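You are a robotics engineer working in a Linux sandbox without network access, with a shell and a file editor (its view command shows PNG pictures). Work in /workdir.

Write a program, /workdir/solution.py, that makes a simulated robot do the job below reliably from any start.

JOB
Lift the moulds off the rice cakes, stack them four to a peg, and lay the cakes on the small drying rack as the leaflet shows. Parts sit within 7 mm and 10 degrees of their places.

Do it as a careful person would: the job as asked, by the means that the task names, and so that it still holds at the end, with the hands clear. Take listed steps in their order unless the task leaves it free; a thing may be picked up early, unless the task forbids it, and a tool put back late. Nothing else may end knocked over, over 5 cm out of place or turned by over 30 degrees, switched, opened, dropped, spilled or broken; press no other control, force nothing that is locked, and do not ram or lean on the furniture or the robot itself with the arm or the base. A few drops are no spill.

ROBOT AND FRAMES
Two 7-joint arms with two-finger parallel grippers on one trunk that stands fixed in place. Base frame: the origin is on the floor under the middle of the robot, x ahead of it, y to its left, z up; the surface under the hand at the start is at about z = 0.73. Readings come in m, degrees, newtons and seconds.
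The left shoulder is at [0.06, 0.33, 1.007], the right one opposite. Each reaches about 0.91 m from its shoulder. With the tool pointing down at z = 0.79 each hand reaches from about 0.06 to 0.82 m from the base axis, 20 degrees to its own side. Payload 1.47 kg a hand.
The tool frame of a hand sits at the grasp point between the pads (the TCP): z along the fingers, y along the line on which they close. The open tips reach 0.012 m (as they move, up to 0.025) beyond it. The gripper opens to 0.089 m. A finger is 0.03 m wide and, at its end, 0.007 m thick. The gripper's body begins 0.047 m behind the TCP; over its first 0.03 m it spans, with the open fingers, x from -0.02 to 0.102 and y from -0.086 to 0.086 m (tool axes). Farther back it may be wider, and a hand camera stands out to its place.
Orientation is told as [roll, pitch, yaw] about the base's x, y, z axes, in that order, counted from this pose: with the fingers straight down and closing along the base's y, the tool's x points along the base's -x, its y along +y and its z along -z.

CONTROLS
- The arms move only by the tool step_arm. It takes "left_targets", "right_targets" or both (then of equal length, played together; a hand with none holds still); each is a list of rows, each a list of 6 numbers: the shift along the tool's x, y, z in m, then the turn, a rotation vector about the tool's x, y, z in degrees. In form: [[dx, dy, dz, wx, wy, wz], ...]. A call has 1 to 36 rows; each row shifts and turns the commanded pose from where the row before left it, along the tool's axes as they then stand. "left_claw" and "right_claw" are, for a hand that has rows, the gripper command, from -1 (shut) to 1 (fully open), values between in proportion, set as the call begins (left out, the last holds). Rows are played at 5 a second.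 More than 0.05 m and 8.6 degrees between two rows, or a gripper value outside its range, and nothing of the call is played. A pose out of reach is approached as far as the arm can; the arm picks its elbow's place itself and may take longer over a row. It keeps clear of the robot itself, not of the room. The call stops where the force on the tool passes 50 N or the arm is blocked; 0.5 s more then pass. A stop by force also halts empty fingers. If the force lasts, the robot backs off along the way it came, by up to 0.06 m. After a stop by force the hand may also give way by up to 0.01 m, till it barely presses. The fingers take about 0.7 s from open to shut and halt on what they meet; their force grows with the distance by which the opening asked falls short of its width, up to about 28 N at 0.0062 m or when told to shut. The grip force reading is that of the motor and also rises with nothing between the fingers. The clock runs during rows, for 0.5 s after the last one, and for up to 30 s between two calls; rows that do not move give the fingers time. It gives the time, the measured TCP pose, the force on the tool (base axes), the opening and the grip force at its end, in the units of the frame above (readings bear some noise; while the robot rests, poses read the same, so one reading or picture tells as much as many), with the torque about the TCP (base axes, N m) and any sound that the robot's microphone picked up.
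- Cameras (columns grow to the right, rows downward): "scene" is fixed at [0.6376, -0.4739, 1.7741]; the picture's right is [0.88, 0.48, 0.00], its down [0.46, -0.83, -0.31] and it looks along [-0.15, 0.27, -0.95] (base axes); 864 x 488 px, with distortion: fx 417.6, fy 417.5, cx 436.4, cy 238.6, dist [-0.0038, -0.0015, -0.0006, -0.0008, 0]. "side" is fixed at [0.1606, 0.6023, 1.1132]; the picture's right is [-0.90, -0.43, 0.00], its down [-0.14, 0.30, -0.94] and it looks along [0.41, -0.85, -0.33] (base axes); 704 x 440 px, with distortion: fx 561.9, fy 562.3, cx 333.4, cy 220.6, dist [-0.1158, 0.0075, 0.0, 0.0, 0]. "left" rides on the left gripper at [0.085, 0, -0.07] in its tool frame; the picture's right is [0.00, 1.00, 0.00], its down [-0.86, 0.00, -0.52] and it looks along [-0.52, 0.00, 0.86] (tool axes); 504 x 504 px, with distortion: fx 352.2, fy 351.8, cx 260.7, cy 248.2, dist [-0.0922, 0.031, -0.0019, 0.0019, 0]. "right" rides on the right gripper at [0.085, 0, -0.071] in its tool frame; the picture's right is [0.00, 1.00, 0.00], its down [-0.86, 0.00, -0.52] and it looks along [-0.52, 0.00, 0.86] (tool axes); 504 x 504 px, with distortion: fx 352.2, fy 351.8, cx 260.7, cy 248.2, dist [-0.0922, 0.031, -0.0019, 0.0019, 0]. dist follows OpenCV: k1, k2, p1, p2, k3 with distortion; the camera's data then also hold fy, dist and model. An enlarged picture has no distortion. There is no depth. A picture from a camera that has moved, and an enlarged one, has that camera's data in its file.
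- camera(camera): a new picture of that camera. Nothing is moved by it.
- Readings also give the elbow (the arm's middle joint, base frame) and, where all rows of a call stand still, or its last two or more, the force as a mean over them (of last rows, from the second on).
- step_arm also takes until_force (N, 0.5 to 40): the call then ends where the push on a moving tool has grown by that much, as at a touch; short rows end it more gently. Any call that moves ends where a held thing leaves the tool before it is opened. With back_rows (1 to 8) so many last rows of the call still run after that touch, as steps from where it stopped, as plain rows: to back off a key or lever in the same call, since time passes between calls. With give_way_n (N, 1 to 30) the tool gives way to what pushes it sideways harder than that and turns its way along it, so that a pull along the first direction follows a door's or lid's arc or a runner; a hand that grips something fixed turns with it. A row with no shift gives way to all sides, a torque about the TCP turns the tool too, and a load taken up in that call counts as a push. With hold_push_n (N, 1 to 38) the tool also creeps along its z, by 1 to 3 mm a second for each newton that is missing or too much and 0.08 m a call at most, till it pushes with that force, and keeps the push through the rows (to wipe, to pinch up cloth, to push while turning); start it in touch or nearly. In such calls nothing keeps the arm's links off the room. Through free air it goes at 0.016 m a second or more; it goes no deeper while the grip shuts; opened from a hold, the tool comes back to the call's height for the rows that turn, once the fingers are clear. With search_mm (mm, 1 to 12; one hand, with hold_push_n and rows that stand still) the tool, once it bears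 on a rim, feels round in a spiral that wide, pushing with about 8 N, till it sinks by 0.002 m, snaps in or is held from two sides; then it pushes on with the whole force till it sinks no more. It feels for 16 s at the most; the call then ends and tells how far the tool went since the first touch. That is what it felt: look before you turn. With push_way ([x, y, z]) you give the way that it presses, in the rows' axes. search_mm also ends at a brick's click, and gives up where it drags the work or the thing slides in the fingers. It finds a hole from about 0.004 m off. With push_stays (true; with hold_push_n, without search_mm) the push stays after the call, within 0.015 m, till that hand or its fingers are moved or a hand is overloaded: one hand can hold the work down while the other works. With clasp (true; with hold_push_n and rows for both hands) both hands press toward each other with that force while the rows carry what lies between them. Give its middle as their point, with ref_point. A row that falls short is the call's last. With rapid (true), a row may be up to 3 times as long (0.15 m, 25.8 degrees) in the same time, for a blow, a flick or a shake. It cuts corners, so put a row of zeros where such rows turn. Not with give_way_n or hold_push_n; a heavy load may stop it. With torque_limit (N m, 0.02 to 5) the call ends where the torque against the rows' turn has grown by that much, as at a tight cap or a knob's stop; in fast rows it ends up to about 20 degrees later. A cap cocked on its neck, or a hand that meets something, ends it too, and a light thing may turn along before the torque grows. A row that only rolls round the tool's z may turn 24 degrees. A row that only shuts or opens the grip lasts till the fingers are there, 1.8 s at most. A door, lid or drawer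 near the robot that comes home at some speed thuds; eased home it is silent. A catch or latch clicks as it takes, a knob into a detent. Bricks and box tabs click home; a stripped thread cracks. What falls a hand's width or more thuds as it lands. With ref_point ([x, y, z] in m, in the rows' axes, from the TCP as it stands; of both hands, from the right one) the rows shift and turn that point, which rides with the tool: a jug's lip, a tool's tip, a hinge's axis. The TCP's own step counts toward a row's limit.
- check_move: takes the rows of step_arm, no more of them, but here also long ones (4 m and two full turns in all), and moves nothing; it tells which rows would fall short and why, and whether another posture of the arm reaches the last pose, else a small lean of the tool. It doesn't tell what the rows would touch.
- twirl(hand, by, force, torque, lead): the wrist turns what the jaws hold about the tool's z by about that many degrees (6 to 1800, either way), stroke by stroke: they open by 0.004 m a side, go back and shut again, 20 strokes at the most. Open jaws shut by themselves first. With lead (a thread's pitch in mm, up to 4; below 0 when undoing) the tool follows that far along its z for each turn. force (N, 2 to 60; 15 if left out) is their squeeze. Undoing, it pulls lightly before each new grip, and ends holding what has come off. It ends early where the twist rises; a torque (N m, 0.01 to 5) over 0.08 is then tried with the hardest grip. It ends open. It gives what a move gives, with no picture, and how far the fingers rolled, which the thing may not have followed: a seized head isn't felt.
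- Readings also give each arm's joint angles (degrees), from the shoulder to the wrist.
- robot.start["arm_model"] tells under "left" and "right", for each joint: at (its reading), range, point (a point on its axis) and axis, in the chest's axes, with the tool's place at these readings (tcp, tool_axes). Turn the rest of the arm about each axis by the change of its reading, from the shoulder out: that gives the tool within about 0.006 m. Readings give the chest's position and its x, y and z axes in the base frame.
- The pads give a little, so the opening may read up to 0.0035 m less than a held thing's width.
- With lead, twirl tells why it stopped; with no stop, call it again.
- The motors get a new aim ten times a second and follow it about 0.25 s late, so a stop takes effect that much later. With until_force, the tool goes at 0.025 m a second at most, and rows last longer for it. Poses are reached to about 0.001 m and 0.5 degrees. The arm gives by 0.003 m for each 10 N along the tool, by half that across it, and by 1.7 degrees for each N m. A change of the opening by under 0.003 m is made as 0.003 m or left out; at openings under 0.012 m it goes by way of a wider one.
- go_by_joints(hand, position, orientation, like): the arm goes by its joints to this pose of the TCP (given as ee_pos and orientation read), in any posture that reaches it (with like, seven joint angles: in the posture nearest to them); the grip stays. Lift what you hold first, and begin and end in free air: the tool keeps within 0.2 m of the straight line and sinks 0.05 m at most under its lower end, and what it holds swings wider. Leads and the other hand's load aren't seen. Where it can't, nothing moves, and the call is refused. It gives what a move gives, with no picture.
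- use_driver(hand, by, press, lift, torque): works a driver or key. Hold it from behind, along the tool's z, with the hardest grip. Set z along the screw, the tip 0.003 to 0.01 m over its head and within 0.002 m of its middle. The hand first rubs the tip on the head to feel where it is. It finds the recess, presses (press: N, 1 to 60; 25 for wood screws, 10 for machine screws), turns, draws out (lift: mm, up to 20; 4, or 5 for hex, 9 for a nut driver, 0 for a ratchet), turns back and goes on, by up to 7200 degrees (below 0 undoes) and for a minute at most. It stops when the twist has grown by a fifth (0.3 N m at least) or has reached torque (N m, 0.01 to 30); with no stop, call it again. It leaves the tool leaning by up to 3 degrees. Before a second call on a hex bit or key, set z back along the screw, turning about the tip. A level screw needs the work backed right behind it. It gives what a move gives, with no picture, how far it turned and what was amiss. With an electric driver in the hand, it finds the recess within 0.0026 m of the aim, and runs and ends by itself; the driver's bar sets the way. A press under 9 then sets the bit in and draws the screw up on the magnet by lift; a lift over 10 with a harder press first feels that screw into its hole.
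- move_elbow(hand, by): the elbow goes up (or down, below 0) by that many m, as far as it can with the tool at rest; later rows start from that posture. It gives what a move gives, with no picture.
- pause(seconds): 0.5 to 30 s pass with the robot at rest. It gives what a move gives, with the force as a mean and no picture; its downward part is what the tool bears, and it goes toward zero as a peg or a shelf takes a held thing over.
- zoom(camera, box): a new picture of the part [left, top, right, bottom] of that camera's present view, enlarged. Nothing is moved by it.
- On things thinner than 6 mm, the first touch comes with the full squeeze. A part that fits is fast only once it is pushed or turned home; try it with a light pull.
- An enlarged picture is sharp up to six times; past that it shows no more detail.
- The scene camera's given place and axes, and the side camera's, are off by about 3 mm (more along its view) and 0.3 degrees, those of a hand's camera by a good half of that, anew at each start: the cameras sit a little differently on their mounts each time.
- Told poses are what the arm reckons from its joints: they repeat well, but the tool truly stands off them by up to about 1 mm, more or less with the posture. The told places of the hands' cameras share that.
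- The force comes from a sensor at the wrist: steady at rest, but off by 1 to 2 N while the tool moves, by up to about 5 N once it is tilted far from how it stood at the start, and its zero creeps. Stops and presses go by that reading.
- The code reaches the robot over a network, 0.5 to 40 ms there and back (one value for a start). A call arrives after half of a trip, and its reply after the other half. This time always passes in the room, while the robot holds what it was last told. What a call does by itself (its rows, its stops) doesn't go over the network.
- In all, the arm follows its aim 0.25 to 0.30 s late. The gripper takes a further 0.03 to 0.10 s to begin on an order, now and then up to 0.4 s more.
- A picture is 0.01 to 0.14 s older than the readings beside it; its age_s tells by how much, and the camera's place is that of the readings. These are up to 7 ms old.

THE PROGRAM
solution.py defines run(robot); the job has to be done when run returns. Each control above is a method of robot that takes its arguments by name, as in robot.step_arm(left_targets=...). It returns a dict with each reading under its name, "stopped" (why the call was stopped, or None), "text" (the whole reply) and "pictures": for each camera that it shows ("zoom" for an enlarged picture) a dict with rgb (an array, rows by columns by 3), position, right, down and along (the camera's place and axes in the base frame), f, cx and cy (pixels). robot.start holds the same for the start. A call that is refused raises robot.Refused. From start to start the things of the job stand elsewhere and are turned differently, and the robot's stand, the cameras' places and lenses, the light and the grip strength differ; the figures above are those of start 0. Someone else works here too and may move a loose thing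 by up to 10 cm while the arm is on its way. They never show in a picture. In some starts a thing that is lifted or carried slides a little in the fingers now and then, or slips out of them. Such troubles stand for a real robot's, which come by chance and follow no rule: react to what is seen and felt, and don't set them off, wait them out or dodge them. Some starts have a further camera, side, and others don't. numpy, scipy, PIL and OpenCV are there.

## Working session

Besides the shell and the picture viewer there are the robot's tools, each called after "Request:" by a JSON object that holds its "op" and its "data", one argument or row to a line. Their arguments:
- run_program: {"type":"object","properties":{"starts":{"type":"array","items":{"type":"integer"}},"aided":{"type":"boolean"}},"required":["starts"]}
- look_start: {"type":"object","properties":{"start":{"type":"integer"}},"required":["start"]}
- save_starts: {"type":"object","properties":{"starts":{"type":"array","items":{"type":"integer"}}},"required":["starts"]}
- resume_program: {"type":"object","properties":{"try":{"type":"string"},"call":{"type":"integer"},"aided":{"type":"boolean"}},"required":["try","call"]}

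Start 0 reads:
clock: 0.0
left_ee_pos: [0.4599, 0.0465, 1.0095]
left_orientation: [0.1, 0.0, -0.1]
left_wrist_force: [0.0, 0.0, 0.0]
left_torque: [0.0, 0.0, 0.0]
left_grip_width: 0.0888
left_grasp_force: 0.1
left_joint angles: [29.1, 2.6, 6.4, 106.8, -0.4, 70.6, -144.5]
left_elbow: [0.1151, 0.293, 1.297]
right_ee_pos: [0.4496, -0.4569, 1.0164]
right_orientation: [0.0, 0.0, 0.0]
right_wrist_force: [0.0, 0.0, 0.0]
right_torque: [0.0, 0.0, 0.0]
right_grip_width: 0.0888
right_grasp_force: 0.0
right_joint angles: [-76.3, -22.0, 50.5, 122.0, 17.6, 73.2, 146.9]
right_elbow: [0.0809, -0.2439, 1.2911]
chest position: [-0.0001, -0.0, 1.0068]
chest axes: [[1.0, -0.0002, 0.0], [0.0002, 1.0, 0.0], [0.0, 0.0, 1.0]]
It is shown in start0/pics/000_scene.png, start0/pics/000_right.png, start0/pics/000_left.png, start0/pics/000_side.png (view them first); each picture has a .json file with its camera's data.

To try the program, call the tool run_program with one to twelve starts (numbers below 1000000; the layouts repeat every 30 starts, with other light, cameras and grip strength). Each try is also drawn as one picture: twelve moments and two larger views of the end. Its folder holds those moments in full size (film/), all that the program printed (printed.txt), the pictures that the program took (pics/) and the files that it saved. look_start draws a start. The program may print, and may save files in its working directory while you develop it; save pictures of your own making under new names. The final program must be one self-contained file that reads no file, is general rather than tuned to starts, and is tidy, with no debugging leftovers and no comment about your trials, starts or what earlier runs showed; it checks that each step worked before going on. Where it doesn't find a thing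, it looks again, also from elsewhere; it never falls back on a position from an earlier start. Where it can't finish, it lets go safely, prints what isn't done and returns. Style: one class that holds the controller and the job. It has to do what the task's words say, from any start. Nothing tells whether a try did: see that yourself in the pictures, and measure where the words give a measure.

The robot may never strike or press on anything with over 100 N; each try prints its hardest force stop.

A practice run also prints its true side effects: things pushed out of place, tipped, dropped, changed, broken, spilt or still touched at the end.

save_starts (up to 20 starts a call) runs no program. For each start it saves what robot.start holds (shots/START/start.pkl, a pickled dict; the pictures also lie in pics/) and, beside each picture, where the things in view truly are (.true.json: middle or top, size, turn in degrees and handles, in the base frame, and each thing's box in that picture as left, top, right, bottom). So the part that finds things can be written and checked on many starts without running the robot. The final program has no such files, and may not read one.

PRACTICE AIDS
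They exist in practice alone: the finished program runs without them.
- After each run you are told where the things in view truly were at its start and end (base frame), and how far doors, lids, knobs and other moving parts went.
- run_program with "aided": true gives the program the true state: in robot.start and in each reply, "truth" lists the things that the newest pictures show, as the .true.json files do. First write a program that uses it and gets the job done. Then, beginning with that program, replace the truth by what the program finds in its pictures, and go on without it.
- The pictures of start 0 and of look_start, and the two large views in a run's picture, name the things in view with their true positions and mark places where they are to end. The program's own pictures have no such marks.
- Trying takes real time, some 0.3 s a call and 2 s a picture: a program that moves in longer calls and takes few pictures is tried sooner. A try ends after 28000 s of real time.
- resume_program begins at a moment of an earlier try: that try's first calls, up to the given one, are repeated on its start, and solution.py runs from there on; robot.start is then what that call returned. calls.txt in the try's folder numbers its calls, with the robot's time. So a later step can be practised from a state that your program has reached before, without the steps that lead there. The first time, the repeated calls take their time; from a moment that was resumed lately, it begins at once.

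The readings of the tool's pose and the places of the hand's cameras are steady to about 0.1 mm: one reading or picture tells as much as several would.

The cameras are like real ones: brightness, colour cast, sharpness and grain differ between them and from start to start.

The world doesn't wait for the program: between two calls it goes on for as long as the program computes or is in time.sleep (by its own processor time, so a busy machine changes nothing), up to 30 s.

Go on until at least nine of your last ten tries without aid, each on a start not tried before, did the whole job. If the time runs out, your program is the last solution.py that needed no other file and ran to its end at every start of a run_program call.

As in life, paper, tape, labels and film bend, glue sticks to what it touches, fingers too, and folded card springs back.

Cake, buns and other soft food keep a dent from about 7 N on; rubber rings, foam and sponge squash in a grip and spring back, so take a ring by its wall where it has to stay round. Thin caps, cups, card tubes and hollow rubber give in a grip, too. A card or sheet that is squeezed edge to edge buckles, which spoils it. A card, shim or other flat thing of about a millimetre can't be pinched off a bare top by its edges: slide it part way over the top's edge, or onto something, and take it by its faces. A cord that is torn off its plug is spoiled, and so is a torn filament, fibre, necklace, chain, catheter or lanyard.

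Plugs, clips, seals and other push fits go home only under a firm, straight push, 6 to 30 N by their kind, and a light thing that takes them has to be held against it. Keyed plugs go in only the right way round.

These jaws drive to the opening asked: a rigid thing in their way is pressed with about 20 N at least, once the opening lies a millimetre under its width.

```bash
cd /workdir; ls -laR . | head -60; for f in start0/pics/*.json; do echo $f; cat $f; echo; done; nproc; free -g
```

```text
.:
total 16
drwxr-xr-x  4 agent agent 4096 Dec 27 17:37 .
drwxr-xr-x 22 root  root  4096 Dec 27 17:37 ..
drwxr-xr-x  2 agent agent 4096 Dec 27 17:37 pics
drwxr-xr-x  3 agent agent 4096 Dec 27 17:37 start0

./pics:
total 8
drwxr-xr-x 2 agent agent 4096 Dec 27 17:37 .
drwxr-xr-x 4 agent agent 4096 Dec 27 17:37 ..

./start0:
total 12
drwxr-xr-x 3 agent agent 4096 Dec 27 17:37 .
drwxr-xr-x 4 agent agent 4096 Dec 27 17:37 ..
drwxr-xr-x 2 agent agent 4096 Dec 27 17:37 pics

./start0/pics:
total 1756
drwxr-xr-x 2 agent agent   4096 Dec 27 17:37 .
drwxr-xr-x 3 agent agent   4096 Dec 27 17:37 ..
-rw-r--r-- 1 agent agent    273 Jan  1  1970 000_left.json
-rw-r--r-- 1 agent agent 336342 Jan  1  1970 000_left.png
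-rw-r--r-- 1 agent agent    274 Jan  1  1970 000_right.json
-rw-r--r-- 1 agent agent 334089 Jan  1  1970 000_right.png
-rw-r--r-- 1 agent agent    279 Jan  1  1970 000_scene.json
-rw-r--r-- 1 agent agent 635753 Jan  1  1970 000_scene.png
-rw-r--r-- 1 agent agent    270 Jan  1  1970 000_side.json
-rw-r--r-- 1 agent agent 455183 Jan  1  1970 000_side.png
start0/pics/000_left.json
{"position": [0.3749, 0.0468, 1.0804], "right": [0.0028, 1.0, 0.0036], "down": [0.8559, -0.0042, 0.5171], "along": [0.5171, 0.0016, -0.8559], "f": 352.2, "cx": 260.7, "cy": 248.2, "fy": 351.8, "dist": [-0.0922, 0.031, -0.0019, 0.0019, 0], "model": "radial", "age_s": 0.034}
start0/pics/000_right.json
{"position": [0.3649, -0.4559, 1.0887], "right": [0.0016, 1.0, 0.0015], "down": [0.8558, -0.0022, 0.5173], "along": [0.5173, 0.0005, -0.8558], "f": 352.2, "cx": 260.7, "cy": 248.2, "fy": 351.8, "dist": [-0.0922, 0.031, -0.0019, 0.0019, 0], "model": "radial", "age_s": 0.048}
start0/pics/000_scene.json
{"position": [0.6376, -0.4739, 1.7741], "right": [0.8753, 0.4836, 0.0], "down": [0.4604, -0.8334, -0.3058], "along": [-0.1479, 0.2677, -0.9521], "f": 417.6, "cx": 436.4, "cy": 238.6, "fy": 417.5, "dist": [-0.0038, -0.0015, -0.0006, -0.0008, 0], "model": "radial", "age_s": 0.032}
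start0/pics/000_side.json
{"position": [0.1606, 0.6023, 1.1132], "right": [-0.9018, -0.4322, 0.0], "down": [-0.144, 0.3003, -0.9429], "along": [0.4075, -0.8503, -0.3331], "f": 561.9, "cx": 333.4, "cy": 220.6, "fy": 562.3, "dist": [-0.1158, 0.0075, 0.0, 0.0, 0], "model": "radial", "age_s": 0.033}
2
               total        used        free      shared  buff/cache   available
Mem:               3           0           3           0           0           3
Swap:              0           0           0
```

View /workdir/start0/pics/000_scene.png

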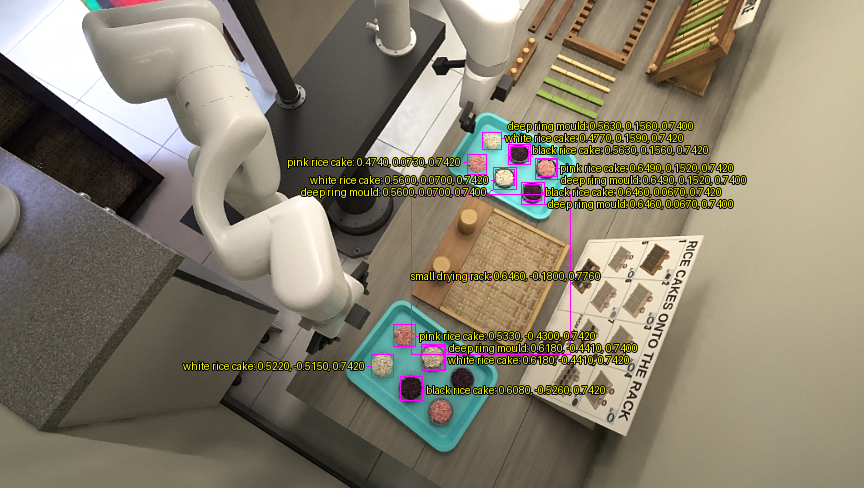

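View /workdir/start0/pics/000_right.png

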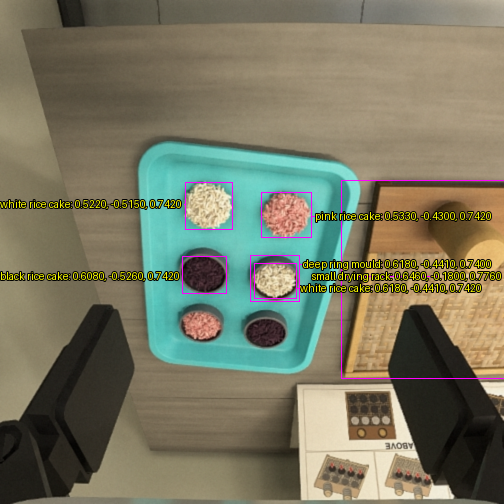

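View /workdir/start0/pics/000_left.png

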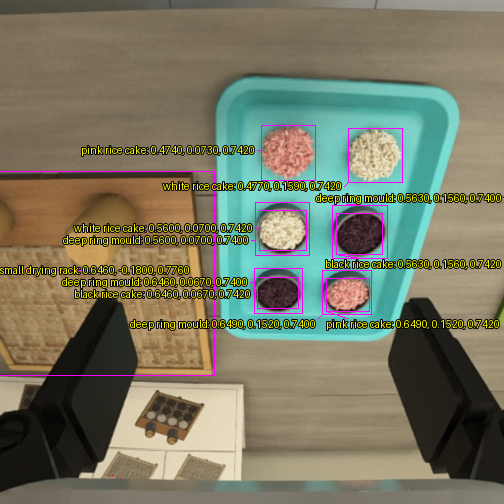

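View /workdir/start0/pics/000_side.png

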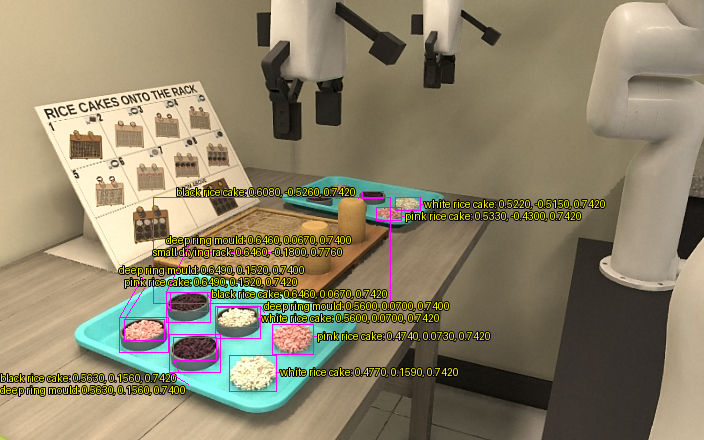

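Request:
{"op": "save_starts", "data": {
  "starts": [0,1,2,3,4,5,6,7,8,9,10,11,12,13,14,15,16,17,18,19]
}}

```text
shots/0: start.pkl, pics/000_scene.true.json, pics/000_right.true.json, pics/000_left.true.json, pics/000_side.true.json
shots/1: start.pkl, pics/000_scene.true.json, pics/000_right.true.json, pics/000_left.true.json, pics/000_side.true.json
shots/2: start.pkl, pics/000_scene.true.json, pics/000_right.true.json, pics/000_left.true.json, pics/000_side.true.json
shots/3: start.pkl, pics/000_scene.true.json, pics/000_right.true.json, pics/000_left.true.json, pics/000_side.true.json
shots/4: start.pkl, pics/000_scene.true.json, pics/000_right.true.json, pics/000_left.true.json, pics/000_side.true.json
shots/5: start.pkl, pics/000_scene.true.json, pics/000_right.true.json, pics/000_left.true.json, pics/000_side.true.json
shots/6: start.pkl, pics/000_scene.true.json, pics/000_right.true.json, pics/000_left.true.json, pics/000_side.true.json
shots/7: start.pkl, pics/000_scene.true.json, pics/000_right.true.json, pics/000_left.true.json, pics/000_side.true.json
shots/8: start.pkl, pics/000_scene.true.json, pics/000_right.true.json, pics/000_left.true.json, pics/000_side.true.json
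shots/9: start.pkl, pics/000_scene.true.json, pics/000_right.true.json, pics/000_left.true.json, pics/000_side.true.json
shots/10: start.pkl, pics/000_scene.true.json, pics/000_right.true.json, pics/000_left.true.json, pics/000_side.true.json
shots/11: start.pkl, pics/000_scene.true.json, pics/000_right.true.json, pics/000_left.true.json, pics/000_side.true.json
shots/12: start.pkl, pics/000_scene.true.json, pics/000_right.true.json, pics/000_left.true.json, pics/000_side.true.json
shots/13: start.pkl, pics/000_scene.true.json, pics/000_right.true.json, pics/000_left.true.json, pics/000_side.true.json
shots/14: start.pkl, pics/000_scene.true.json, pics/000_right.true.json, pics/000_left.true.json, pics/000_side.true.json
shots/15: start.pkl, pics/000_scene.true.json, pics/000_right.true.json, pics/000_left.true.json, pics/000_side.true.json
shots/16: start.pkl, pics/000_scene.true.json, pics/000_right.true.json, pics/000_left.true.json, pics/000_side.true.json
shots/17: start.pkl, pics/000_scene.true.json, pics/000_right.true.json, pics/000_left.true.json, pics/000_side.true.json
shots/18: start.pkl, pics/000_scene.true.json, pics/000_right.true.json, pics/000_left.true.json, pics/000_side.true.json
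shots/19: start.pkl, pics/000_scene.true.json, pics/000_right.true.json, pics/000_left.true.json, pics/000_side.true.json
```

```bash
cd /workdir; ls -R shots | head -40; python3 -c "import cv2, scipy, numpy, PIL; print(cv2.__version__, scipy.__version__, numpy.__version__, PIL.__version__)"; python3 --version; pip list 2>/dev/null
```

```text
shots:
0
1
10
11
12
13
14
15
16
17
18
19
2
3
4
5
6
7
8
9

shots/0:
pics
start.pkl

shots/0/pics:
000_left.json
000_left.png
000_left.true.json
000_right.json
000_right.png
000_right.true.json
000_scene.json
000_scene.png
000_scene.true.json
000_side.json
000_side.png
000_side.true.json

4.12.0 1.16.1 2.3.5 12.3.0
Python 3.13.15
```

Request:
{"op": "save_starts", "data": {
  "starts": [20,21,22,23,24,25,26,27,28,29]
}}

```text
shots/20: start.pkl, pics/000_scene.true.json, pics/000_right.true.json, pics/000_left.true.json, pics/000_side.true.json
shots/21: start.pkl, pics/000_scene.true.json, pics/000_right.true.json, pics/000_left.true.json, pics/000_side.true.json
shots/22: start.pkl, pics/000_scene.true.json, pics/000_right.true.json, pics/000_left.true.json, pics/000_side.true.json
shots/23: start.pkl, pics/000_scene.true.json, pics/000_right.true.json, pics/000_left.true.json, pics/000_side.true.json
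shots/24: start.pkl, pics/000_scene.true.json, pics/000_right.true.json, pics/000_left.true.json, pics/000_side.true.json
shots/25: start.pkl, pics/000_scene.true.json, pics/000_right.true.json, pics/000_left.true.json, pics/000_side.true.json
shots/26: start.pkl, pics/000_scene.true.json, pics/000_right.true.json, pics/000_left.true.json, pics/000_side.true.json
shots/27: start.pkl, pics/000_scene.true.json, pics/000_right.true.json, pics/000_left.true.json, pics/000_side.true.json
shots/28: start.pkl, pics/000_scene.true.json, pics/000_right.true.json, pics/000_left.true.json, pics/000_side.true.json
shots/29: start.pkl, pics/000_scene.true.json, pics/000_right.true.json, pics/000_left.true.json, pics/000_side.true.json
```

```bash
cd /workdir; cat shots/0/pics/000_scene.true.json; echo; python3 -c "
import pickle
s=pickle.load(open('shots/0/start.pkl','rb'))
for k,v in s.items():
    if k=='pictures':
        for c,p in v.items(): print(c,{a:(b if a!='rgb' else b.shape) for a,b in p.items()})
    else: print(k,':',v)
"
```

```text
{"time_s": 0.0, "things": [{"name": "small drying rack", "centre": [0.646, -0.18, 0.776], "size": [0.31, 0.3, 0.092], "yaw": 90.0, "tilt": 0, "foot_top_z": [0.73, 0.822], "box": [411, 194, 570, 354]}, {"name": "white rice cake", "centre": [0.477, 0.159, 0.742], "size": [0.05, 0.05, 0.018], "yaw": -92.0, "tilt": 0, "foot_top_z": [0.733, 0.75], "box": [482, 132, 501, 149]}, {"name": "pink rice cake", "centre": [0.474, 0.073, 0.742], "size": [0.05, 0.05, 0.018], "yaw": -25.0, "tilt": 0, "foot_top_z": [0.733, 0.75], "box": [467, 154, 486, 174]}, {"name": "black rice cake", "centre": [0.563, 0.156, 0.742], "size": [0.05, 0.05, 0.018], "yaw": 42.0, "tilt": 0, "foot_top_z": [0.733, 0.75], "box": [510, 146, 528, 161]}, {"name": "deep ring mould",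 "centre": [0.563, 0.156, 0.74], "size": [0.059, 0.058, 0.015], "yaw": -92.0, "tilt": 0, "foot_top_z": [0.733, 0.748], "box": [508, 144, 530, 164]}, {"name": "white rice cake", "centre": [0.56, 0.07, 0.742], "size": [0.05, 0.05, 0.018], "yaw": 109.0, "tilt": 0, "foot_top_z": [0.733, 0.75], "box": [495, 169, 514, 185]}, {"name": "deep ring mould", "centre": [0.56, 0.07, 0.74], "size": [0.059, 0.058, 0.015], "yaw": -92.0, "tilt": 0, "foot_top_z": [0.733, 0.748], "box": [493, 167, 516, 189]}, {"name": "pink rice cake", "centre": [0.649, 0.152, 0.742], "size": [0.05, 0.05, 0.018], "yaw": 176.0, "tilt": 0, "foot_top_z": [0.733, 0.75], "box": [537, 159, 556, 176]}, {"name": "deep ring mould", "centre": [0.649, 0.152, 0.74], "size": [0.059, 0.058, 0.015], "yaw": -92.0, "tilt": 0, "foot_top_z": [0.733, 0.748], "box": [535, 158, 557, 179]}, {"name": "black rice cake", "centre": [0.646, 0.067, 0.742], "size": [0.05, 0.05, 0.018], "yaw": -117.0, "tilt": 0, "foot_top_z": [0.733, 0.75], "box": [523, 184, 541, 200]}, {"name": "deep ring mould", "centre": [0.646, 0.067, 0.74], "size": [0.059, 0.058, 0.015], "yaw": -92.0, "tilt": 0, "foot_top_z": [0.733, 0.748], "box": [521, 182, 544, 204]}, {"name": "pink rice cake", "centre": [0.533, -0.43, 0.742], "size": [0.05, 0.05, 0.018], "yaw": -55.0, "tilt": 0, "foot_top_z": [0.733, 0.751], "box": [393, 324, 415, 346]}, {"name": "white rice cake", "centre": [0.522, -0.515, 0.742], "size": [0.05, 0.05, 0.018], "yaw": 12.0, "tilt": 0, "foot_top_z": [0.733, 0.75], "box": [371, 354, 393, 377]}, {"name": "white rice cake", "centre": [0.618, -0.441, 0.742], "size": [0.05, 0.05, 0.018], "yaw": 79.0, "tilt": 0, "foot_top_z": [0.733, 0.75], "box": [421, 346, 444, 369]}, {"name": "deep ring mould", "centre": [0.618, -0.441, 0.74], "size": [0.059, 0.058,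 0.015], "yaw": -97.0, "tilt": 0, "foot_top_z": [0.733, 0.748], "box": [421, 344, 445, 370]}, {"name": "black rice cake", "centre": [0.608, -0.526, 0.742], "size": [0.05, 0.05, 0.018], "yaw": 146.0, "tilt": 0, "foot_top_z": [0.733, 0.75], "box": [400, 376, 422, 400]}]}
stopped : None
text : clock: 0.0
left_ee_pos: [0.4599, 0.0465, 1.0095]
left_orientation: [0.1, 0.0, -0.1]
left_wrist_force: [0.0, 0.0, 0.0]
left_torque: [0.0, 0.0, 0.0]
left_grip_width: 0.0888
left_grasp_force: 0.1
left_joint angles: [29.1, 2.6, 6.4, 106.8, -0.4, 70.6, -144.5]
left_elbow: [0.1151, 0.293, 1.297]
right_ee_pos: [0.4496, -0.4569, 1.0164]
right_orientation: [0.0, 0.0, 0.0]
right_wrist_force: [0.0, 0.0, 0.0]
right_torque: [0.0, 0.0, 0.0]
right_grip_width: 0.0888
right_grasp_force: 0.0
right_joint angles: [-76.3, -22.0, 50.5, 122.0, 17.6, 73.2, 146.9]
right_elbow: [0.0809, -0.2439, 1.2911]
chest position: [-0.0001, -0.0, 1.0068]
chest axes: [[1.0, -0.0002, 0.0], [0.0002, 1.0, 0.0], [0.0, 0.0, 1.0]]
clock : 0.0
left_ee_pos : [0.4599, 0.0465, 1.0095]
left_orientation : [0.1, 0.0, -0.1]
left_wrist_force : [0.0, 0.0, 0.0]
left_torque : [0.0, 0.0, 0.0]
left_grip_width : 0.0888
left_grasp_force : 0.1
left_joint angles : [29.1, 2.6, 6.4, 106.8, -0.4, 70.6, -144.5]
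left_elbow : [0.1151, 0.293, 1.297]
right_ee_pos : [0.4496, -0.4569, 1.0164]
right_orientation : [0.0, 0.0, 0.0]
right_wrist_force : [0.0, 0.0, 0.0]
right_torque : [0.0, 0.0, 0.0]
right_grip_width : 0.0888
right_grasp_force : 0.0
right_joint angles : [-76.3, -22.0, 50.5, 122.0, 17.6, 73.2, 146.9]
right_elbow : [0.0809, -0.2439, 1.2911]
chest position : [-0.0001, -0.0, 1.0068]
chest axes : [[1.0, -0.0002, 0.0], [0.0002, 1.0, 0.0], [0.0, 0.0, 1.0]]
scene {'position': array([ 0.6376, -0.4739,  1.7741]), 'right': array([0.8753, 0.4836, 0.    ]), 'down': array([ 0.4604, -0.8334, -0.3058]), 'along': array([-0.1479,  0.2677, -0.9521]), 'f': 417.6, 'cx': 436.4, 'cy': 238.6, 'fy': 417.5, 'dist': array([-0.0038, -0.0015, -0.0006, -0.0008,  0.    ]), 'model': 'radial', 'age_s': 0.032, 'rgb': (488, 864, 3)}
right {'position': array([ 0.3649, -0.4559,  1.0887]), 'right': array([0.0016, 1.    , 0.0015]), 'down': array([ 0.8558, -0.0022,  0.5173]), 'along': array([ 5.173e-01,  5.000e-04, -8.558e-01]), 'f': 352.2, 'cx': 260.7, 'cy': 248.2, 'fy': 351.8, 'dist': array([-0.0922,  0.031 , -0.0019,  0.0019,  0.    ]), 'model': 'radial', 'age_s': 0.048, 'rgb': (504, 504, 3)}
left {'position': array([0.3749, 0.0468, 1.0804]), 'right': array([0.0028, 1.    , 0.0036]), 'down': array([ 0.8559, -0.0042,  0.5171]), 'along': array([ 0.5171,  0.0016, -0.8559]), 'f': 352.2, 'cx': 260.7, 'cy': 248.2, 'fy': 351.8, 'dist': array([-0.0922,  0.031 , -0.0019,  0.0019,  0.    ]), 'model': 'radial', 'age_s': 0.034, 'rgb': (504, 504, 3)}
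side {'position': array([0.1606, 0.6023, 1.1132]), 'right': array([-0.9018, -0.4322,  0.    ]), 'down': array([-0.144 ,  0.3003, -0.9429]), 'along': array([ 0.4075, -0.8503, -0.3331]), 'f': 561.9, 'cx': 333.4, 'cy': 220.6, 'fy': 562.3, 'dist': array([-0.1158,  0.0075,  0.    ,  0.    ,  0.    ]), 'model': 'radial', 'age_s': 0.033, 'rgb': (440, 704, 3)}
arm_model : {'left': {'at': [29.13, 2.65, 6.37, 106.82, -0.39, 70.64, -144.48], 'range': [[-175.0, 175.0], [-116.0, 118.0], [-175.0, 175.0], [-3.0, 181.0], [-175.0, 175.0], [-95.0, 178.0], [-175.0, 175.0]], 'point': [[0.06, 0.33, 0.0], [0.06, 0.33, 0.0], [0.0718, 0.3234, 0.2927], [0.1145, 0.293, 0.2903], [0.3984, 0.0903, 0.2493], [0.3984, 0.0903, 0.2493], [0.4601, 0.0462, 0.1522]], 'axis': [[0.0, 0.0, -1.0], [0.4868, 0.8735, 0.0], [-0.0403, 0.0225, -0.9989], [0.5806, 0.8142, -0.0051], [-0.7668, 0.5488, 0.333], [0.5824, 0.8129, 0.0013], [0.0005, -0.002, 1.0]], 'slides': [False, False, False, False, False, False, False], 'tcp': [0.46, 0.0465, 0.0024], 'tool_axes': [[-1.0, 0.0017, 0.0005], [0.0017, 1.0, 0.002], [-0.0005, 0.002, -1.0]]}, 'right': {'at': [-76.34, -22.02, 50.53, 121.96, 17.6, 73.23, 146.85], 'range': [[-175.0, 175.0], [-116.0, 118.0], [-175.0, 175.0], [-3.0, 181.0], [-175.0, 175.0], [-95.0, 178.0], [-175.0, 175.0]], 'point': [[0.06, -0.33, 0.0], [0.06, -0.33, 0.0], [0.0341, -0.2233, 0.2716], [0.0807, -0.2437, 0.2841], [0.3859, -0.4152, 0.2561], [0.3859, -0.4152, 0.2561], [0.4495, -0.4568, 0.1591]], 'axis': [[0.0, 0.0, 1.0], [0.9717, 0.2362, 0.0], [-0.0886, 0.3643, 0.9271], [0.4486, 0.8456, -0.2894], [0.8014, -0.5239, -0.2885], [0.5472, 0.837, 0.0001], [0.0002, 0.0, -1.0]], 'slides': [False, False, False, False, False, False, False], 'tcp': [0.4495, -0.4568, 0.0093], 'tool_axes': [[-1.0, 0.0005, -0.0002], [0.0005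, 1.0, 0.0], [0.0002, 0.0, -1.0]]}}
```

```bash
cd /workdir; mkdir -p w; cat > w/mont.py <<'E'
import pickle,sys,numpy as np,cv2
def load(i): return pickle.load(open(f'/workdir/shots/{i}/start.pkl','rb'))
for g in range(5):
    ims=[]
    for i in range(g*6,g*6+6):
        s=load(i); im=s['pictures']['scene']['rgb'].copy()
        cv2.putText(im,str(i),(10,30),0,1,(255,255,0),2)
        ims.append(im)
    H=max(m.shape[0] for m in ims);W=max(m.shape[1] for m in ims)
    out=np.zeros((H*3,W*2,3),np.uint8)
    for k,m in enumerate(ims): out[k//2*H:k//2*H+m.shape[0],k%2*W:k%2*W+m.shape[1]]=m
    cv2.imwrite(f'/workdir/w/m{g}.png',out[...,::-1])
import json
for i in range(30):
    s=load(i)
    th={}
    for c in s['pictures']:
        for t in json.load(open(f'/workdir/shots/{i}/pics/000_{c}.true.json'))['things']:
            th[(t['name'],tuple(t['centre']))]=t
    from collections import Counter
    print(i,list(s['pictures']),s['pictures']['scene']['rgb'].shape,s['pictures']['left']['rgb'].shape,s['pictures']['scene']['position'],s['left_ee_pos'],s['right_ee_pos'],dict(Counter(k[0] for k in th)))
    for k,t in th.items():
        if 'rack' in k[0]: print('    ',t['name'],t['centre'],t['size'],t['yaw'],t['foot_top_z'])
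    print('    ',set((t['name'],tuple(t['size'])) for t in th.values()))
E
python3 w/mont.py
```

```text
0 ['scene', 'right', 'left', 'side'] (488, 864, 3) (504, 504, 3) [ 0.6376 -0.4739  1.7741] [0.4599, 0.0465, 1.0095] [0.4496, -0.4569, 1.0164] {'small drying rack': 1, 'white rice cake': 4, 'pink rice cake': 3, 'black rice cake': 3, 'deep ring mould': 5}
     small drying rack [0.646, -0.18, 0.776] [0.31, 0.3, 0.092] 90.0 [0.73, 0.822]
     {('white rice cake', (0.05, 0.05, 0.018)), ('small drying rack', (0.31, 0.3, 0.092)), ('deep ring mould', (0.059, 0.058, 0.015)), ('black rice cake', (0.05, 0.05, 0.018)), ('pink rice cake', (0.05, 0.05, 0.018))}
1 ['scene', 'right', 'left', 'side'] (488, 864, 3) (504, 504, 3) [ 0.7473 -0.226   1.837 ] [0.4573, -0.0758, 1.0077] [0.3967, -0.5032, 1.0456] {'small drying rack': 1, 'white rice cake': 4, 'pink rice cake': 3, 'black rice cake': 3, 'deep ring mould': 5}
     small drying rack [0.487, -0.229, 0.776] [0.31, 0.3, 0.092] -79.0 [0.73, 0.822]
     {('white rice cake', (0.05, 0.05, 0.018)), ('small drying rack', (0.31, 0.3, 0.092)), ('deep ring mould', (0.059, 0.058, 0.015)), ('black rice cake', (0.05, 0.05, 0.018)), ('pink rice cake', (0.05, 0.05, 0.018))}
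2 ['scene', 'right', 'left', 'side'] (488, 864, 3) (504, 504, 3) [ 0.6714 -0.5313  1.8053] [0.4624, 0.0151, 1.0174] [0.3945, -0.516, 1.066] {'small drying rack': 1, 'white rice cake': 4, 'pink rice cake': 3, 'black rice cake': 3, 'deep ring mould': 5}
     small drying rack [0.546, -0.197, 0.776] [0.31, 0.3, 0.092] -93.0 [0.73, 0.822]
     {('white rice cake', (0.05, 0.05, 0.018)), ('small drying rack', (0.31, 0.3, 0.092)), ('deep ring mould', (0.059, 0.058, 0.015)), ('black rice cake', (0.05, 0.05, 0.018)), ('pink rice cake', (0.05, 0.05, 0.018))}
3 ['scene', 'right', 'left', 'side'] (488, 864, 3) (504, 504, 3) [0.3398 0.0632 1.7679] [0.3872, -0.0566, 1.0562] [0.4589, -0.4473, 1.0147] {'small drying rack': 1, 'white rice cake': 4, 'pink rice cake': 3, 'black rice cake': 3, 'deep ring mould': 5}
     small drying rack [0.589, -0.227, 0.776] [0.31, 0.3, 0.092] -95.0 [0.73, 0.822]
     {('white rice cake', (0.05, 0.05, 0.018)), ('small drying rack', (0.31, 0.3, 0.092)), ('deep ring mould', (0.059, 0.058, 0.015)), ('black rice cake', (0.05, 0.05, 0.018)), ('pink rice cake', (0.05, 0.05, 0.018))}
4 ['scene', 'right', 'left', 'side'] (488, 864, 3) (504, 504, 3) [ 0.1748 -0.092   1.8151] [0.462, -0.0313, 0.9836] [0.4521, -0.4884, 1.0775] {'small drying rack': 1, 'white rice cake': 4, 'pink rice cake': 3, 'black rice cake': 3, 'deep ring mould': 5}
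     small drying rack [0.375, -0.232, 0.776] [0.31, 0.3, 0.092] 96.0 [0.73, 0.822]
     {('white rice cake', (0.05, 0.05, 0.018)), ('small drying rack', (0.31, 0.3, 0.092)), ('deep ring mould', (0.059, 0.058, 0.015)), ('black rice cake', (0.05, 0.05, 0.018)), ('pink rice cake', (0.05, 0.05, 0.018))}
5 ['scene', 'right', 'left', 'side'] (488, 864, 3) (504, 504, 3) [ 0.7254 -0.2243  1.7965] [0.4625, 0.0158, 0.989] [0.4481, -0.3776, 0.9875] {'small drying rack': 1, 'white rice cake': 4, 'pink rice cake': 3, 'black rice cake': 3, 'deep ring mould': 5}
     small drying rack [0.456, -0.126, 0.776] [0.31, 0.3, 0.092] -99.0 [0.73, 0.822]
     {('white rice cake', (0.05, 0.05, 0.018)), ('small drying rack', (0.31, 0.3, 0.092)), ('deep ring mould', (0.059, 0.058, 0.015)), ('black rice cake', (0.05, 0.05, 0.018)), ('pink rice cake', (0.05, 0.05, 0.018))}
6 ['scene', 'right', 'left', 'side'] (488, 864, 3) (504, 504, 3) [ 0.7185 -0.0601  1.8037] [0.3891, -0.043, 1.0926] [0.3823, -0.5141, 1.0794] {'small drying rack': 1, 'white rice cake': 4, 'pink rice cake': 3, 'black rice cake': 3, 'deep ring mould': 5}
     small drying rack [0.511, -0.223, 0.776] [0.31, 0.3, 0.092] -170.0 [0.73, 0.822]
     {('white rice cake', (0.05, 0.05, 0.018)), ('small drying rack', (0.31, 0.3, 0.092)), ('deep ring mould', (0.059, 0.058, 0.015)), ('black rice cake', (0.05, 0.05, 0.018)), ('pink rice cake', (0.05, 0.05, 0.018))}
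7 ['scene', 'right', 'left', 'side'] (488, 864, 3) (504, 504, 3) [ 0.6323 -0.4017  1.8186] [0.5017, 0.0112, 1.0283] [0.4706, -0.3839, 1.0497] {'small drying rack': 1, 'white rice cake': 4, 'pink rice cake': 3, 'black rice cake': 3, 'deep ring mould': 5}
     small drying rack [0.558, -0.186, 0.776] [0.31, 0.3, 0.092] -172.0 [0.73, 0.822]
     {('white rice cake', (0.05, 0.05, 0.018)), ('small drying rack', (0.31, 0.3, 0.092)), ('deep ring mould', (0.059, 0.058, 0.015)), ('black rice cake', (0.05, 0.05, 0.018)), ('pink rice cake', (0.05, 0.05, 0.018))}
8 ['scene', 'right', 'left', 'side'] (488, 864, 3) (504, 504, 3) [ 0.0669 -0.3088  2.158 ] [0.5229, -0.0193, 1.0156] [0.3875, -0.3623, 1.0913] {'small drying rack': 1, 'white rice cake': 4, 'pink rice cake': 3, 'black rice cake': 3, 'deep ring mould': 5}
     small drying rack [0.475, -0.138, 0.776] [0.31, 0.3, 0.092] -100.0 [0.73, 0.822]
     {('white rice cake', (0.05, 0.05, 0.018)), ('small drying rack', (0.31, 0.3, 0.092)), ('deep ring mould', (0.059, 0.058, 0.015)), ('black rice cake', (0.05, 0.05, 0.018)), ('pink rice cake', (0.05, 0.05, 0.018))}
9 ['scene', 'right', 'left', 'side'] (488, 864, 3) (504, 504, 3) [ 0.6512 -0.3154  1.8472] [0.4545, -0.0877, 1.0133] [0.3587, -0.5309, 1.0863] {'small drying rack': 1, 'white rice cake': 4, 'pink rice cake': 3, 'black rice cake': 3, 'deep ring mould': 5}
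     small drying rack [0.52, -0.291, 0.776] [0.31, 0.3, 0.092] -8.0 [0.73, 0.822]
     {('white rice cake', (0.05, 0.05, 0.018)), ('small drying rack', (0.31, 0.3, 0.092)), ('deep ring mould', (0.059, 0.058, 0.015)), ('black rice cake', (0.05, 0.05, 0.018)), ('pink rice cake', (0.05, 0.05, 0.018))}
10 ['scene', 'right', 'left', 'side'] (488, 864, 3) (504, 504, 3) [ 0.4199 -0.388   1.8348] [0.3891, -0.0442, 1.0926] [0.2912, -0.4516, 1.0614] {'small drying rack': 1, 'white rice cake': 4, 'pink rice cake': 3, 'black rice cake': 3, 'deep ring mould': 5}
     small drying rack [0.477, -0.287, 0.776] [0.31, 0.3, 0.092] -13.0 [0.73, 0.822]
     {('white rice cake', (0.05, 0.05, 0.018)), ('small drying rack', (0.31, 0.3, 0.092)), ('deep ring mould', (0.059, 0.058, 0.015)), ('black rice cake', (0.05, 0.05, 0.018)), ('pink rice cake', (0.05, 0.05, 0.018))}
11 ['scene', 'right', 'left', 'side'] (488, 864, 3) (504, 504, 3) [ 0.3342 -0.5028  1.7926] [0.5386, 0.011, 1.0042] [0.392, -0.4223, 1.0912] {'small drying rack': 1, 'white rice cake': 4, 'pink rice cake': 3, 'black rice cake': 3, 'deep ring mould': 5}
     small drying rack [0.609, -0.233, 0.776] [0.31, 0.3, 0.092] -85.0 [0.73, 0.822]
     {('white rice cake', (0.05, 0.05, 0.018)), ('small drying rack', (0.31, 0.3, 0.092)), ('deep ring mould', (0.059, 0.058, 0.015)), ('black rice cake', (0.05, 0.05, 0.018)), ('pink rice cake', (0.05, 0.05, 0.018))}
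12 ['scene', 'right', 'left', 'side'] (488, 864, 3) (504, 504, 3) [ 0.3547 -0.5129  1.7685] [0.3902, -0.0356, 1.0915] [0.3964, -0.5039, 1.0528] {'small drying rack': 1, 'white rice cake': 4, 'pink rice cake': 3, 'black rice cake': 3, 'deep ring mould': 5}
     small drying rack [0.631, -0.258, 0.776] [0.31, 0.3, 0.092] -88.0 [0.73, 0.822]
     {('white rice cake', (0.05, 0.05, 0.018)), ('small drying rack', (0.31, 0.3, 0.092)), ('deep ring mould', (0.059, 0.058, 0.015)), ('black rice cake', (0.05, 0.05, 0.018)), ('pink rice cake', (0.05, 0.05, 0.018))}
13 ['scene', 'right', 'left', 'side'] (488, 864, 3) (504, 504, 3) [ 0.7906 -0.181   1.7965] [0.3889, -0.046, 1.0797] [0.3774, -0.5168, 1.0111] {'small drying rack': 1, 'white rice cake': 4, 'pink rice cake': 3, 'black rice cake': 3, 'deep ring mould': 5}
     small drying rack [0.449, -0.238, 0.776] [0.31, 0.3, 0.092] -102.0 [0.73, 0.822]
     {('white rice cake', (0.05, 0.05, 0.018)), ('small drying rack', (0.31, 0.3, 0.092)), ('deep ring mould', (0.059, 0.058, 0.015)), ('black rice cake', (0.05, 0.05, 0.018)), ('pink rice cake', (0.05, 0.05, 0.018))}
14 ['scene', 'right', 'left', 'side'] (488, 864, 3) (504, 504, 3) [ 0.4884 -0.5139  1.8175] [0.462, -0.0274, 1.0424] [0.383, -0.5139, 1.0792] {'small drying rack': 1, 'white rice cake': 4, 'pink rice cake': 3, 'black rice cake': 3, 'deep ring mould': 5}
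     small drying rack [0.461, -0.278, 0.776] [0.31, 0.3, 0.092] -85.0 [0.73, 0.822]
     {('white rice cake', (0.05, 0.05, 0.018)), ('small drying rack', (0.31, 0.3, 0.092)), ('deep ring mould', (0.059, 0.058, 0.015)), ('black rice cake', (0.05, 0.05, 0.018)), ('pink rice cake', (0.05, 0.05, 0.018))}
15 ['scene', 'right', 'left', 'side'] (488, 864, 3) (504, 504, 3) [ 0.6381 -0.4829  1.812 ] [0.4627, -0.0102, 1.0904] [0.3593, -0.4712, 0.9867] {'small drying rack': 1, 'white rice cake': 4, 'pink rice cake': 3, 'black rice cake': 3, 'deep ring mould': 5}
     small drying rack [0.511, -0.244, 0.776] [0.31, 0.3, 0.092] -88.0 [0.73, 0.822]
     {('white rice cake', (0.05, 0.05, 0.018)), ('small drying rack', (0.31, 0.3, 0.092)), ('deep ring mould', (0.059, 0.058, 0.015)), ('black rice cake', (0.05, 0.05, 0.018)), ('pink rice cake', (0.05, 0.05, 0.018))}
16 ['scene', 'right', 'left', 'side'] (488, 864, 3) (504, 504, 3) [ 0.5835 -0.2546  1.8427] [0.3892, -0.0414, 1.0496] [0.3951, -0.4815, 1.0785] {'small drying rack': 1, 'white rice cake': 4, 'pink rice cake': 3, 'black rice cake': 3, 'deep ring mould': 5}
     small drying rack [0.481, -0.239, 0.776] [0.31, 0.3, 0.092] -91.0 [0.73, 0.822]
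     {('white rice cake', (0.05, 0.05, 0.018)), ('small drying rack', (0.31, 0.3, 0.092)), ('deep ring mould', (0.059, 0.058, 0.015)), ('black rice cake', (0.05, 0.05, 0.018)), ('pink rice cake', (0.05, 0.05, 0.018))}
17 ['scene', 'right', 'left', 'side'] (488, 864, 3) (504, 504, 3) [ 0.7856 -0.2501  1.7962] [0.4624, -0.0119, 1.0067] [0.4709, -0.4421, 1.0013] {'small drying rack': 1, 'white rice cake': 4, 'pink rice cake': 3, 'black rice cake': 3, 'deep ring mould': 5}
     small drying rack [0.545, -0.159, 0.776] [0.31, 0.3, 0.092] -86.0 [0.73, 0.822]
     {('white rice cake', (0.05, 0.05, 0.018)), ('small drying rack', (0.31, 0.3, 0.092)), ('deep ring mould', (0.059, 0.058, 0.015)), ('black rice cake', (0.05, 0.05, 0.018)), ('pink rice cake', (0.05, 0.05, 0.018))}
18 ['scene', 'right', 'left', 'side'] (488, 864, 3) (504, 504, 3) [ 0.6668 -0.2137  1.8323] [0.4628, 0.0089, 1.0195] [0.4132, -0.476, 1.083] {'small drying rack': 1, 'white rice cake': 4, 'pink rice cake': 3, 'black rice cake': 3, 'deep ring mould': 5}
     small drying rack [0.545, -0.223, 0.776] [0.31, 0.3, 0.092] -85.0 [0.73, 0.822]
     {('white rice cake', (0.05, 0.05, 0.018)), ('small drying rack', (0.31, 0.3, 0.092)), ('deep ring mould', (0.059, 0.058, 0.015)), ('black rice cake', (0.05, 0.05, 0.018)), ('pink rice cake', (0.05, 0.05, 0.018))}
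19 ['scene', 'right', 'left', 'side'] (488, 864, 3) (504, 504, 3) [ 0.6943 -0.1446  1.7618] [0.3902, -0.0292, 1.0504] [0.3818, -0.5279, 1.0915] {'small drying rack': 1, 'white rice cake': 4, 'pink rice cake': 3, 'black rice cake': 3, 'deep ring mould': 5}
     small drying rack [0.404, -0.238, 0.776] [0.31, 0.3, 0.092] -92.0 [0.73, 0.822]
     {('white rice cake', (0.05, 0.05, 0.018)), ('small drying rack', (0.31, 0.3, 0.092)), ('deep ring mould', (0.059, 0.058, 0.015)), ('black rice cake', (0.05, 0.05, 0.018)), ('pink rice cake', (0.05, 0.05, 0.018))}
20 ['scene', 'right', 'left', 'side'] (488, 864, 3) (504, 504, 3) [ 0.7349 -0.179   1.7989] [0.4628, -0.013, 1.0842] [0.4389, -0.4729, 1.0575] {'small drying rack': 1, 'white rice cake': 4, 'pink rice cake': 3, 'black rice cake': 3, 'deep ring mould': 5}
     small drying rack [0.446, -0.154, 0.776] [0.31, 0.3, 0.092] 91.0 [0.73, 0.822]
     {('white rice cake', (0.05, 0.05, 0.018)), ('small drying rack', (0.31, 0.3, 0.092)), ('deep ring mould', (0.059, 0.058, 0.015)), ('black rice cake', (0.05, 0.05, 0.018)), ('pink rice cake', (0.05, 0.05, 0.018))}
21 ['scene', 'right', 'left', 'side'] (488, 864, 3) (504, 504, 3) [ 0.0793 -0.008   1.8287] [0.3882, -0.0534, 1.0925] [0.317, -0.4311, 1.0438] {'small drying rack': 1, 'white rice cake': 4, 'pink rice cake': 3, 'black rice cake': 3, 'deep ring mould': 5}
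     small drying rack [0.39, -0.22, 0.776] [0.31, 0.3, 0.092] -175.0 [0.73, 0.822]
     {('white rice cake', (0.05, 0.05, 0.018)), ('small drying rack', (0.31, 0.3, 0.092)), ('deep ring mould', (0.059, 0.058, 0.015)), ('black rice cake', (0.05, 0.05, 0.018)), ('pink rice cake', (0.05, 0.05, 0.018))}
22 ['scene', 'right', 'left', 'side'] (488, 864, 3) (504, 504, 3) [ 0.7418 -0.6796  1.5836] [0.4615, 0.0314, 1.0181] [0.3962, -0.3652, 1.0811] {'small drying rack': 1, 'white rice cake': 4, 'pink rice cake': 3, 'black rice cake': 3, 'deep ring mould': 5}
     small drying rack [0.444, -0.115, 0.776] [0.31, 0.3, 0.092] -86.0 [0.73, 0.822]
     {('white rice cake', (0.05, 0.05, 0.018)), ('small drying rack', (0.31, 0.3, 0.092)), ('deep ring mould', (0.059, 0.058, 0.015)), ('black rice cake', (0.05, 0.05, 0.018)), ('pink rice cake', (0.05, 0.05, 0.018))}
23 ['scene', 'right', 'left', 'side'] (488, 864, 3) (504, 504, 3) [ 0.1704 -0.2595  1.8233] [0.4624, -0.022, 1.0254] [0.3792, -0.5141, 1.0916] {'small drying rack': 1, 'white rice cake': 4, 'pink rice cake': 3, 'black rice cake': 3, 'deep ring mould': 5}
     small drying rack [0.429, -0.163, 0.776] [0.31, 0.3, 0.092] -93.0 [0.73, 0.822]
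     {('white rice cake', (0.05, 0.05, 0.018)), ('small drying rack', (0.31, 0.3, 0.092)), ('deep ring mould', (0.059, 0.058, 0.015)), ('black rice cake', (0.05, 0.05, 0.018)), ('pink rice cake', (0.05, 0.05, 0.018))}
24 ['scene', 'right', 'left', 'side'] (488, 864, 3) (504, 504, 3) [ 0.7913 -0.0864  2.1451] [0.4614, -0.0337, 1.0079] [0.4138, -0.4517, 1.0755] {'small drying rack': 1, 'white rice cake': 4, 'pink rice cake': 3, 'black rice cake': 3, 'deep ring mould': 5}
     small drying rack [0.479, -0.206, 0.776] [0.31, 0.3, 0.092] -87.0 [0.73, 0.822]
     {('white rice cake', (0.05, 0.05, 0.018)), ('small drying rack', (0.31, 0.3, 0.092)), ('deep ring mould', (0.059, 0.058, 0.015)), ('black rice cake', (0.05, 0.05, 0.018)), ('pink rice cake', (0.05, 0.05, 0.018))}
25 ['scene', 'right', 'left', 'side'] (488, 864, 3) (504, 504, 3) [ 0.1837 -0.0932  1.8433] [0.4627, -0.0191, 1.0735] [0.3767, -0.4964, 1.0928] {'small drying rack': 1, 'white rice cake': 4, 'pink rice cake': 3, 'black rice cake': 3, 'deep ring mould': 5}
     small drying rack [0.407, -0.234, 0.776] [0.31, 0.3, 0.092] 82.0 [0.73, 0.822]
     {('white rice cake', (0.05, 0.05, 0.018)), ('small drying rack', (0.31, 0.3, 0.092)), ('deep ring mould', (0.059, 0.058, 0.015)), ('black rice cake', (0.05, 0.05, 0.018)), ('pink rice cake', (0.05, 0.05, 0.018))}
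26 ['scene', 'right', 'left', 'side'] (488, 864, 3) (504, 504, 3) [-0.0394 -0.521   2.1056] [0.4614, -0.039, 1.0179] [0.3858, -0.4376, 1.0649] {'small drying rack': 1, 'white rice cake': 4, 'pink rice cake': 3, 'black rice cake': 3, 'deep ring mould': 5}
     small drying rack [0.464, -0.234, 0.776] [0.31, 0.3, 0.092] -94.0 [0.73, 0.822]
     {('white rice cake', (0.05, 0.05, 0.018)), ('small drying rack', (0.31, 0.3, 0.092)), ('deep ring mould', (0.059, 0.058, 0.015)), ('black rice cake', (0.05, 0.05, 0.018)), ('pink rice cake', (0.05, 0.05, 0.018))}
27 ['scene', 'right', 'left', 'side'] (488, 864, 3) (504, 504, 3) [-0.0111 -0.4858  2.128 ] [0.4625, -0.0087, 1.0293] [0.388, -0.4308, 1.0858] {'small drying rack': 1, 'white rice cake': 4, 'pink rice cake': 3, 'black rice cake': 3, 'deep ring mould': 5}
     small drying rack [0.433, -0.263, 0.776] [0.31, 0.3, 0.092] -95.0 [0.73, 0.822]
     {('white rice cake', (0.05, 0.05, 0.018)), ('small drying rack', (0.31, 0.3, 0.092)), ('deep ring mould', (0.059, 0.058, 0.015)), ('black rice cake', (0.05, 0.05, 0.018)), ('pink rice cake', (0.05, 0.05, 0.018))}
28 ['scene', 'right', 'left', 'side'] (488, 864, 3) (504, 504, 3) [ 0.7323 -0.2305  1.8214] [0.4626, -0.0187, 1.0208] [0.4614, -0.4283, 0.9859] {'small drying rack': 1, 'white rice cake': 4, 'pink rice cake': 3, 'black rice cake': 3, 'deep ring mould': 5}
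     small drying rack [0.481, -0.167, 0.776] [0.31, 0.3, 0.092] -91.0 [0.73, 0.822]
     {('white rice cake', (0.05, 0.05, 0.018)), ('small drying rack', (0.31, 0.3, 0.092)), ('deep ring mould', (0.059, 0.058, 0.015)), ('black rice cake', (0.05, 0.05, 0.018)), ('pink rice cake', (0.05, 0.05, 0.018))}
29 ['scene', 'right', 'left', 'side'] (488, 864, 3) (504, 504, 3) [ 0.7484 -0.4337  2.1615] [0.4987, 0.0032, 0.9901] [0.386, -0.5075, 1.0928] {'small drying rack': 1, 'white rice cake': 4, 'pink rice cake': 3, 'black rice cake': 3, 'deep ring mould': 5}
     small drying rack [0.459, -0.222, 0.776] [0.31, 0.3, 0.092] -83.0 [0.73, 0.822]
     {('white rice cake', (0.05, 0.05, 0.018)), ('small drying rack', (0.31, 0.3, 0.092)), ('deep ring mould', (0.059, 0.058, 0.015)), ('black rice cake', (0.05, 0.05, 0.018)), ('pink rice cake', (0.05, 0.05, 0.018))}
```

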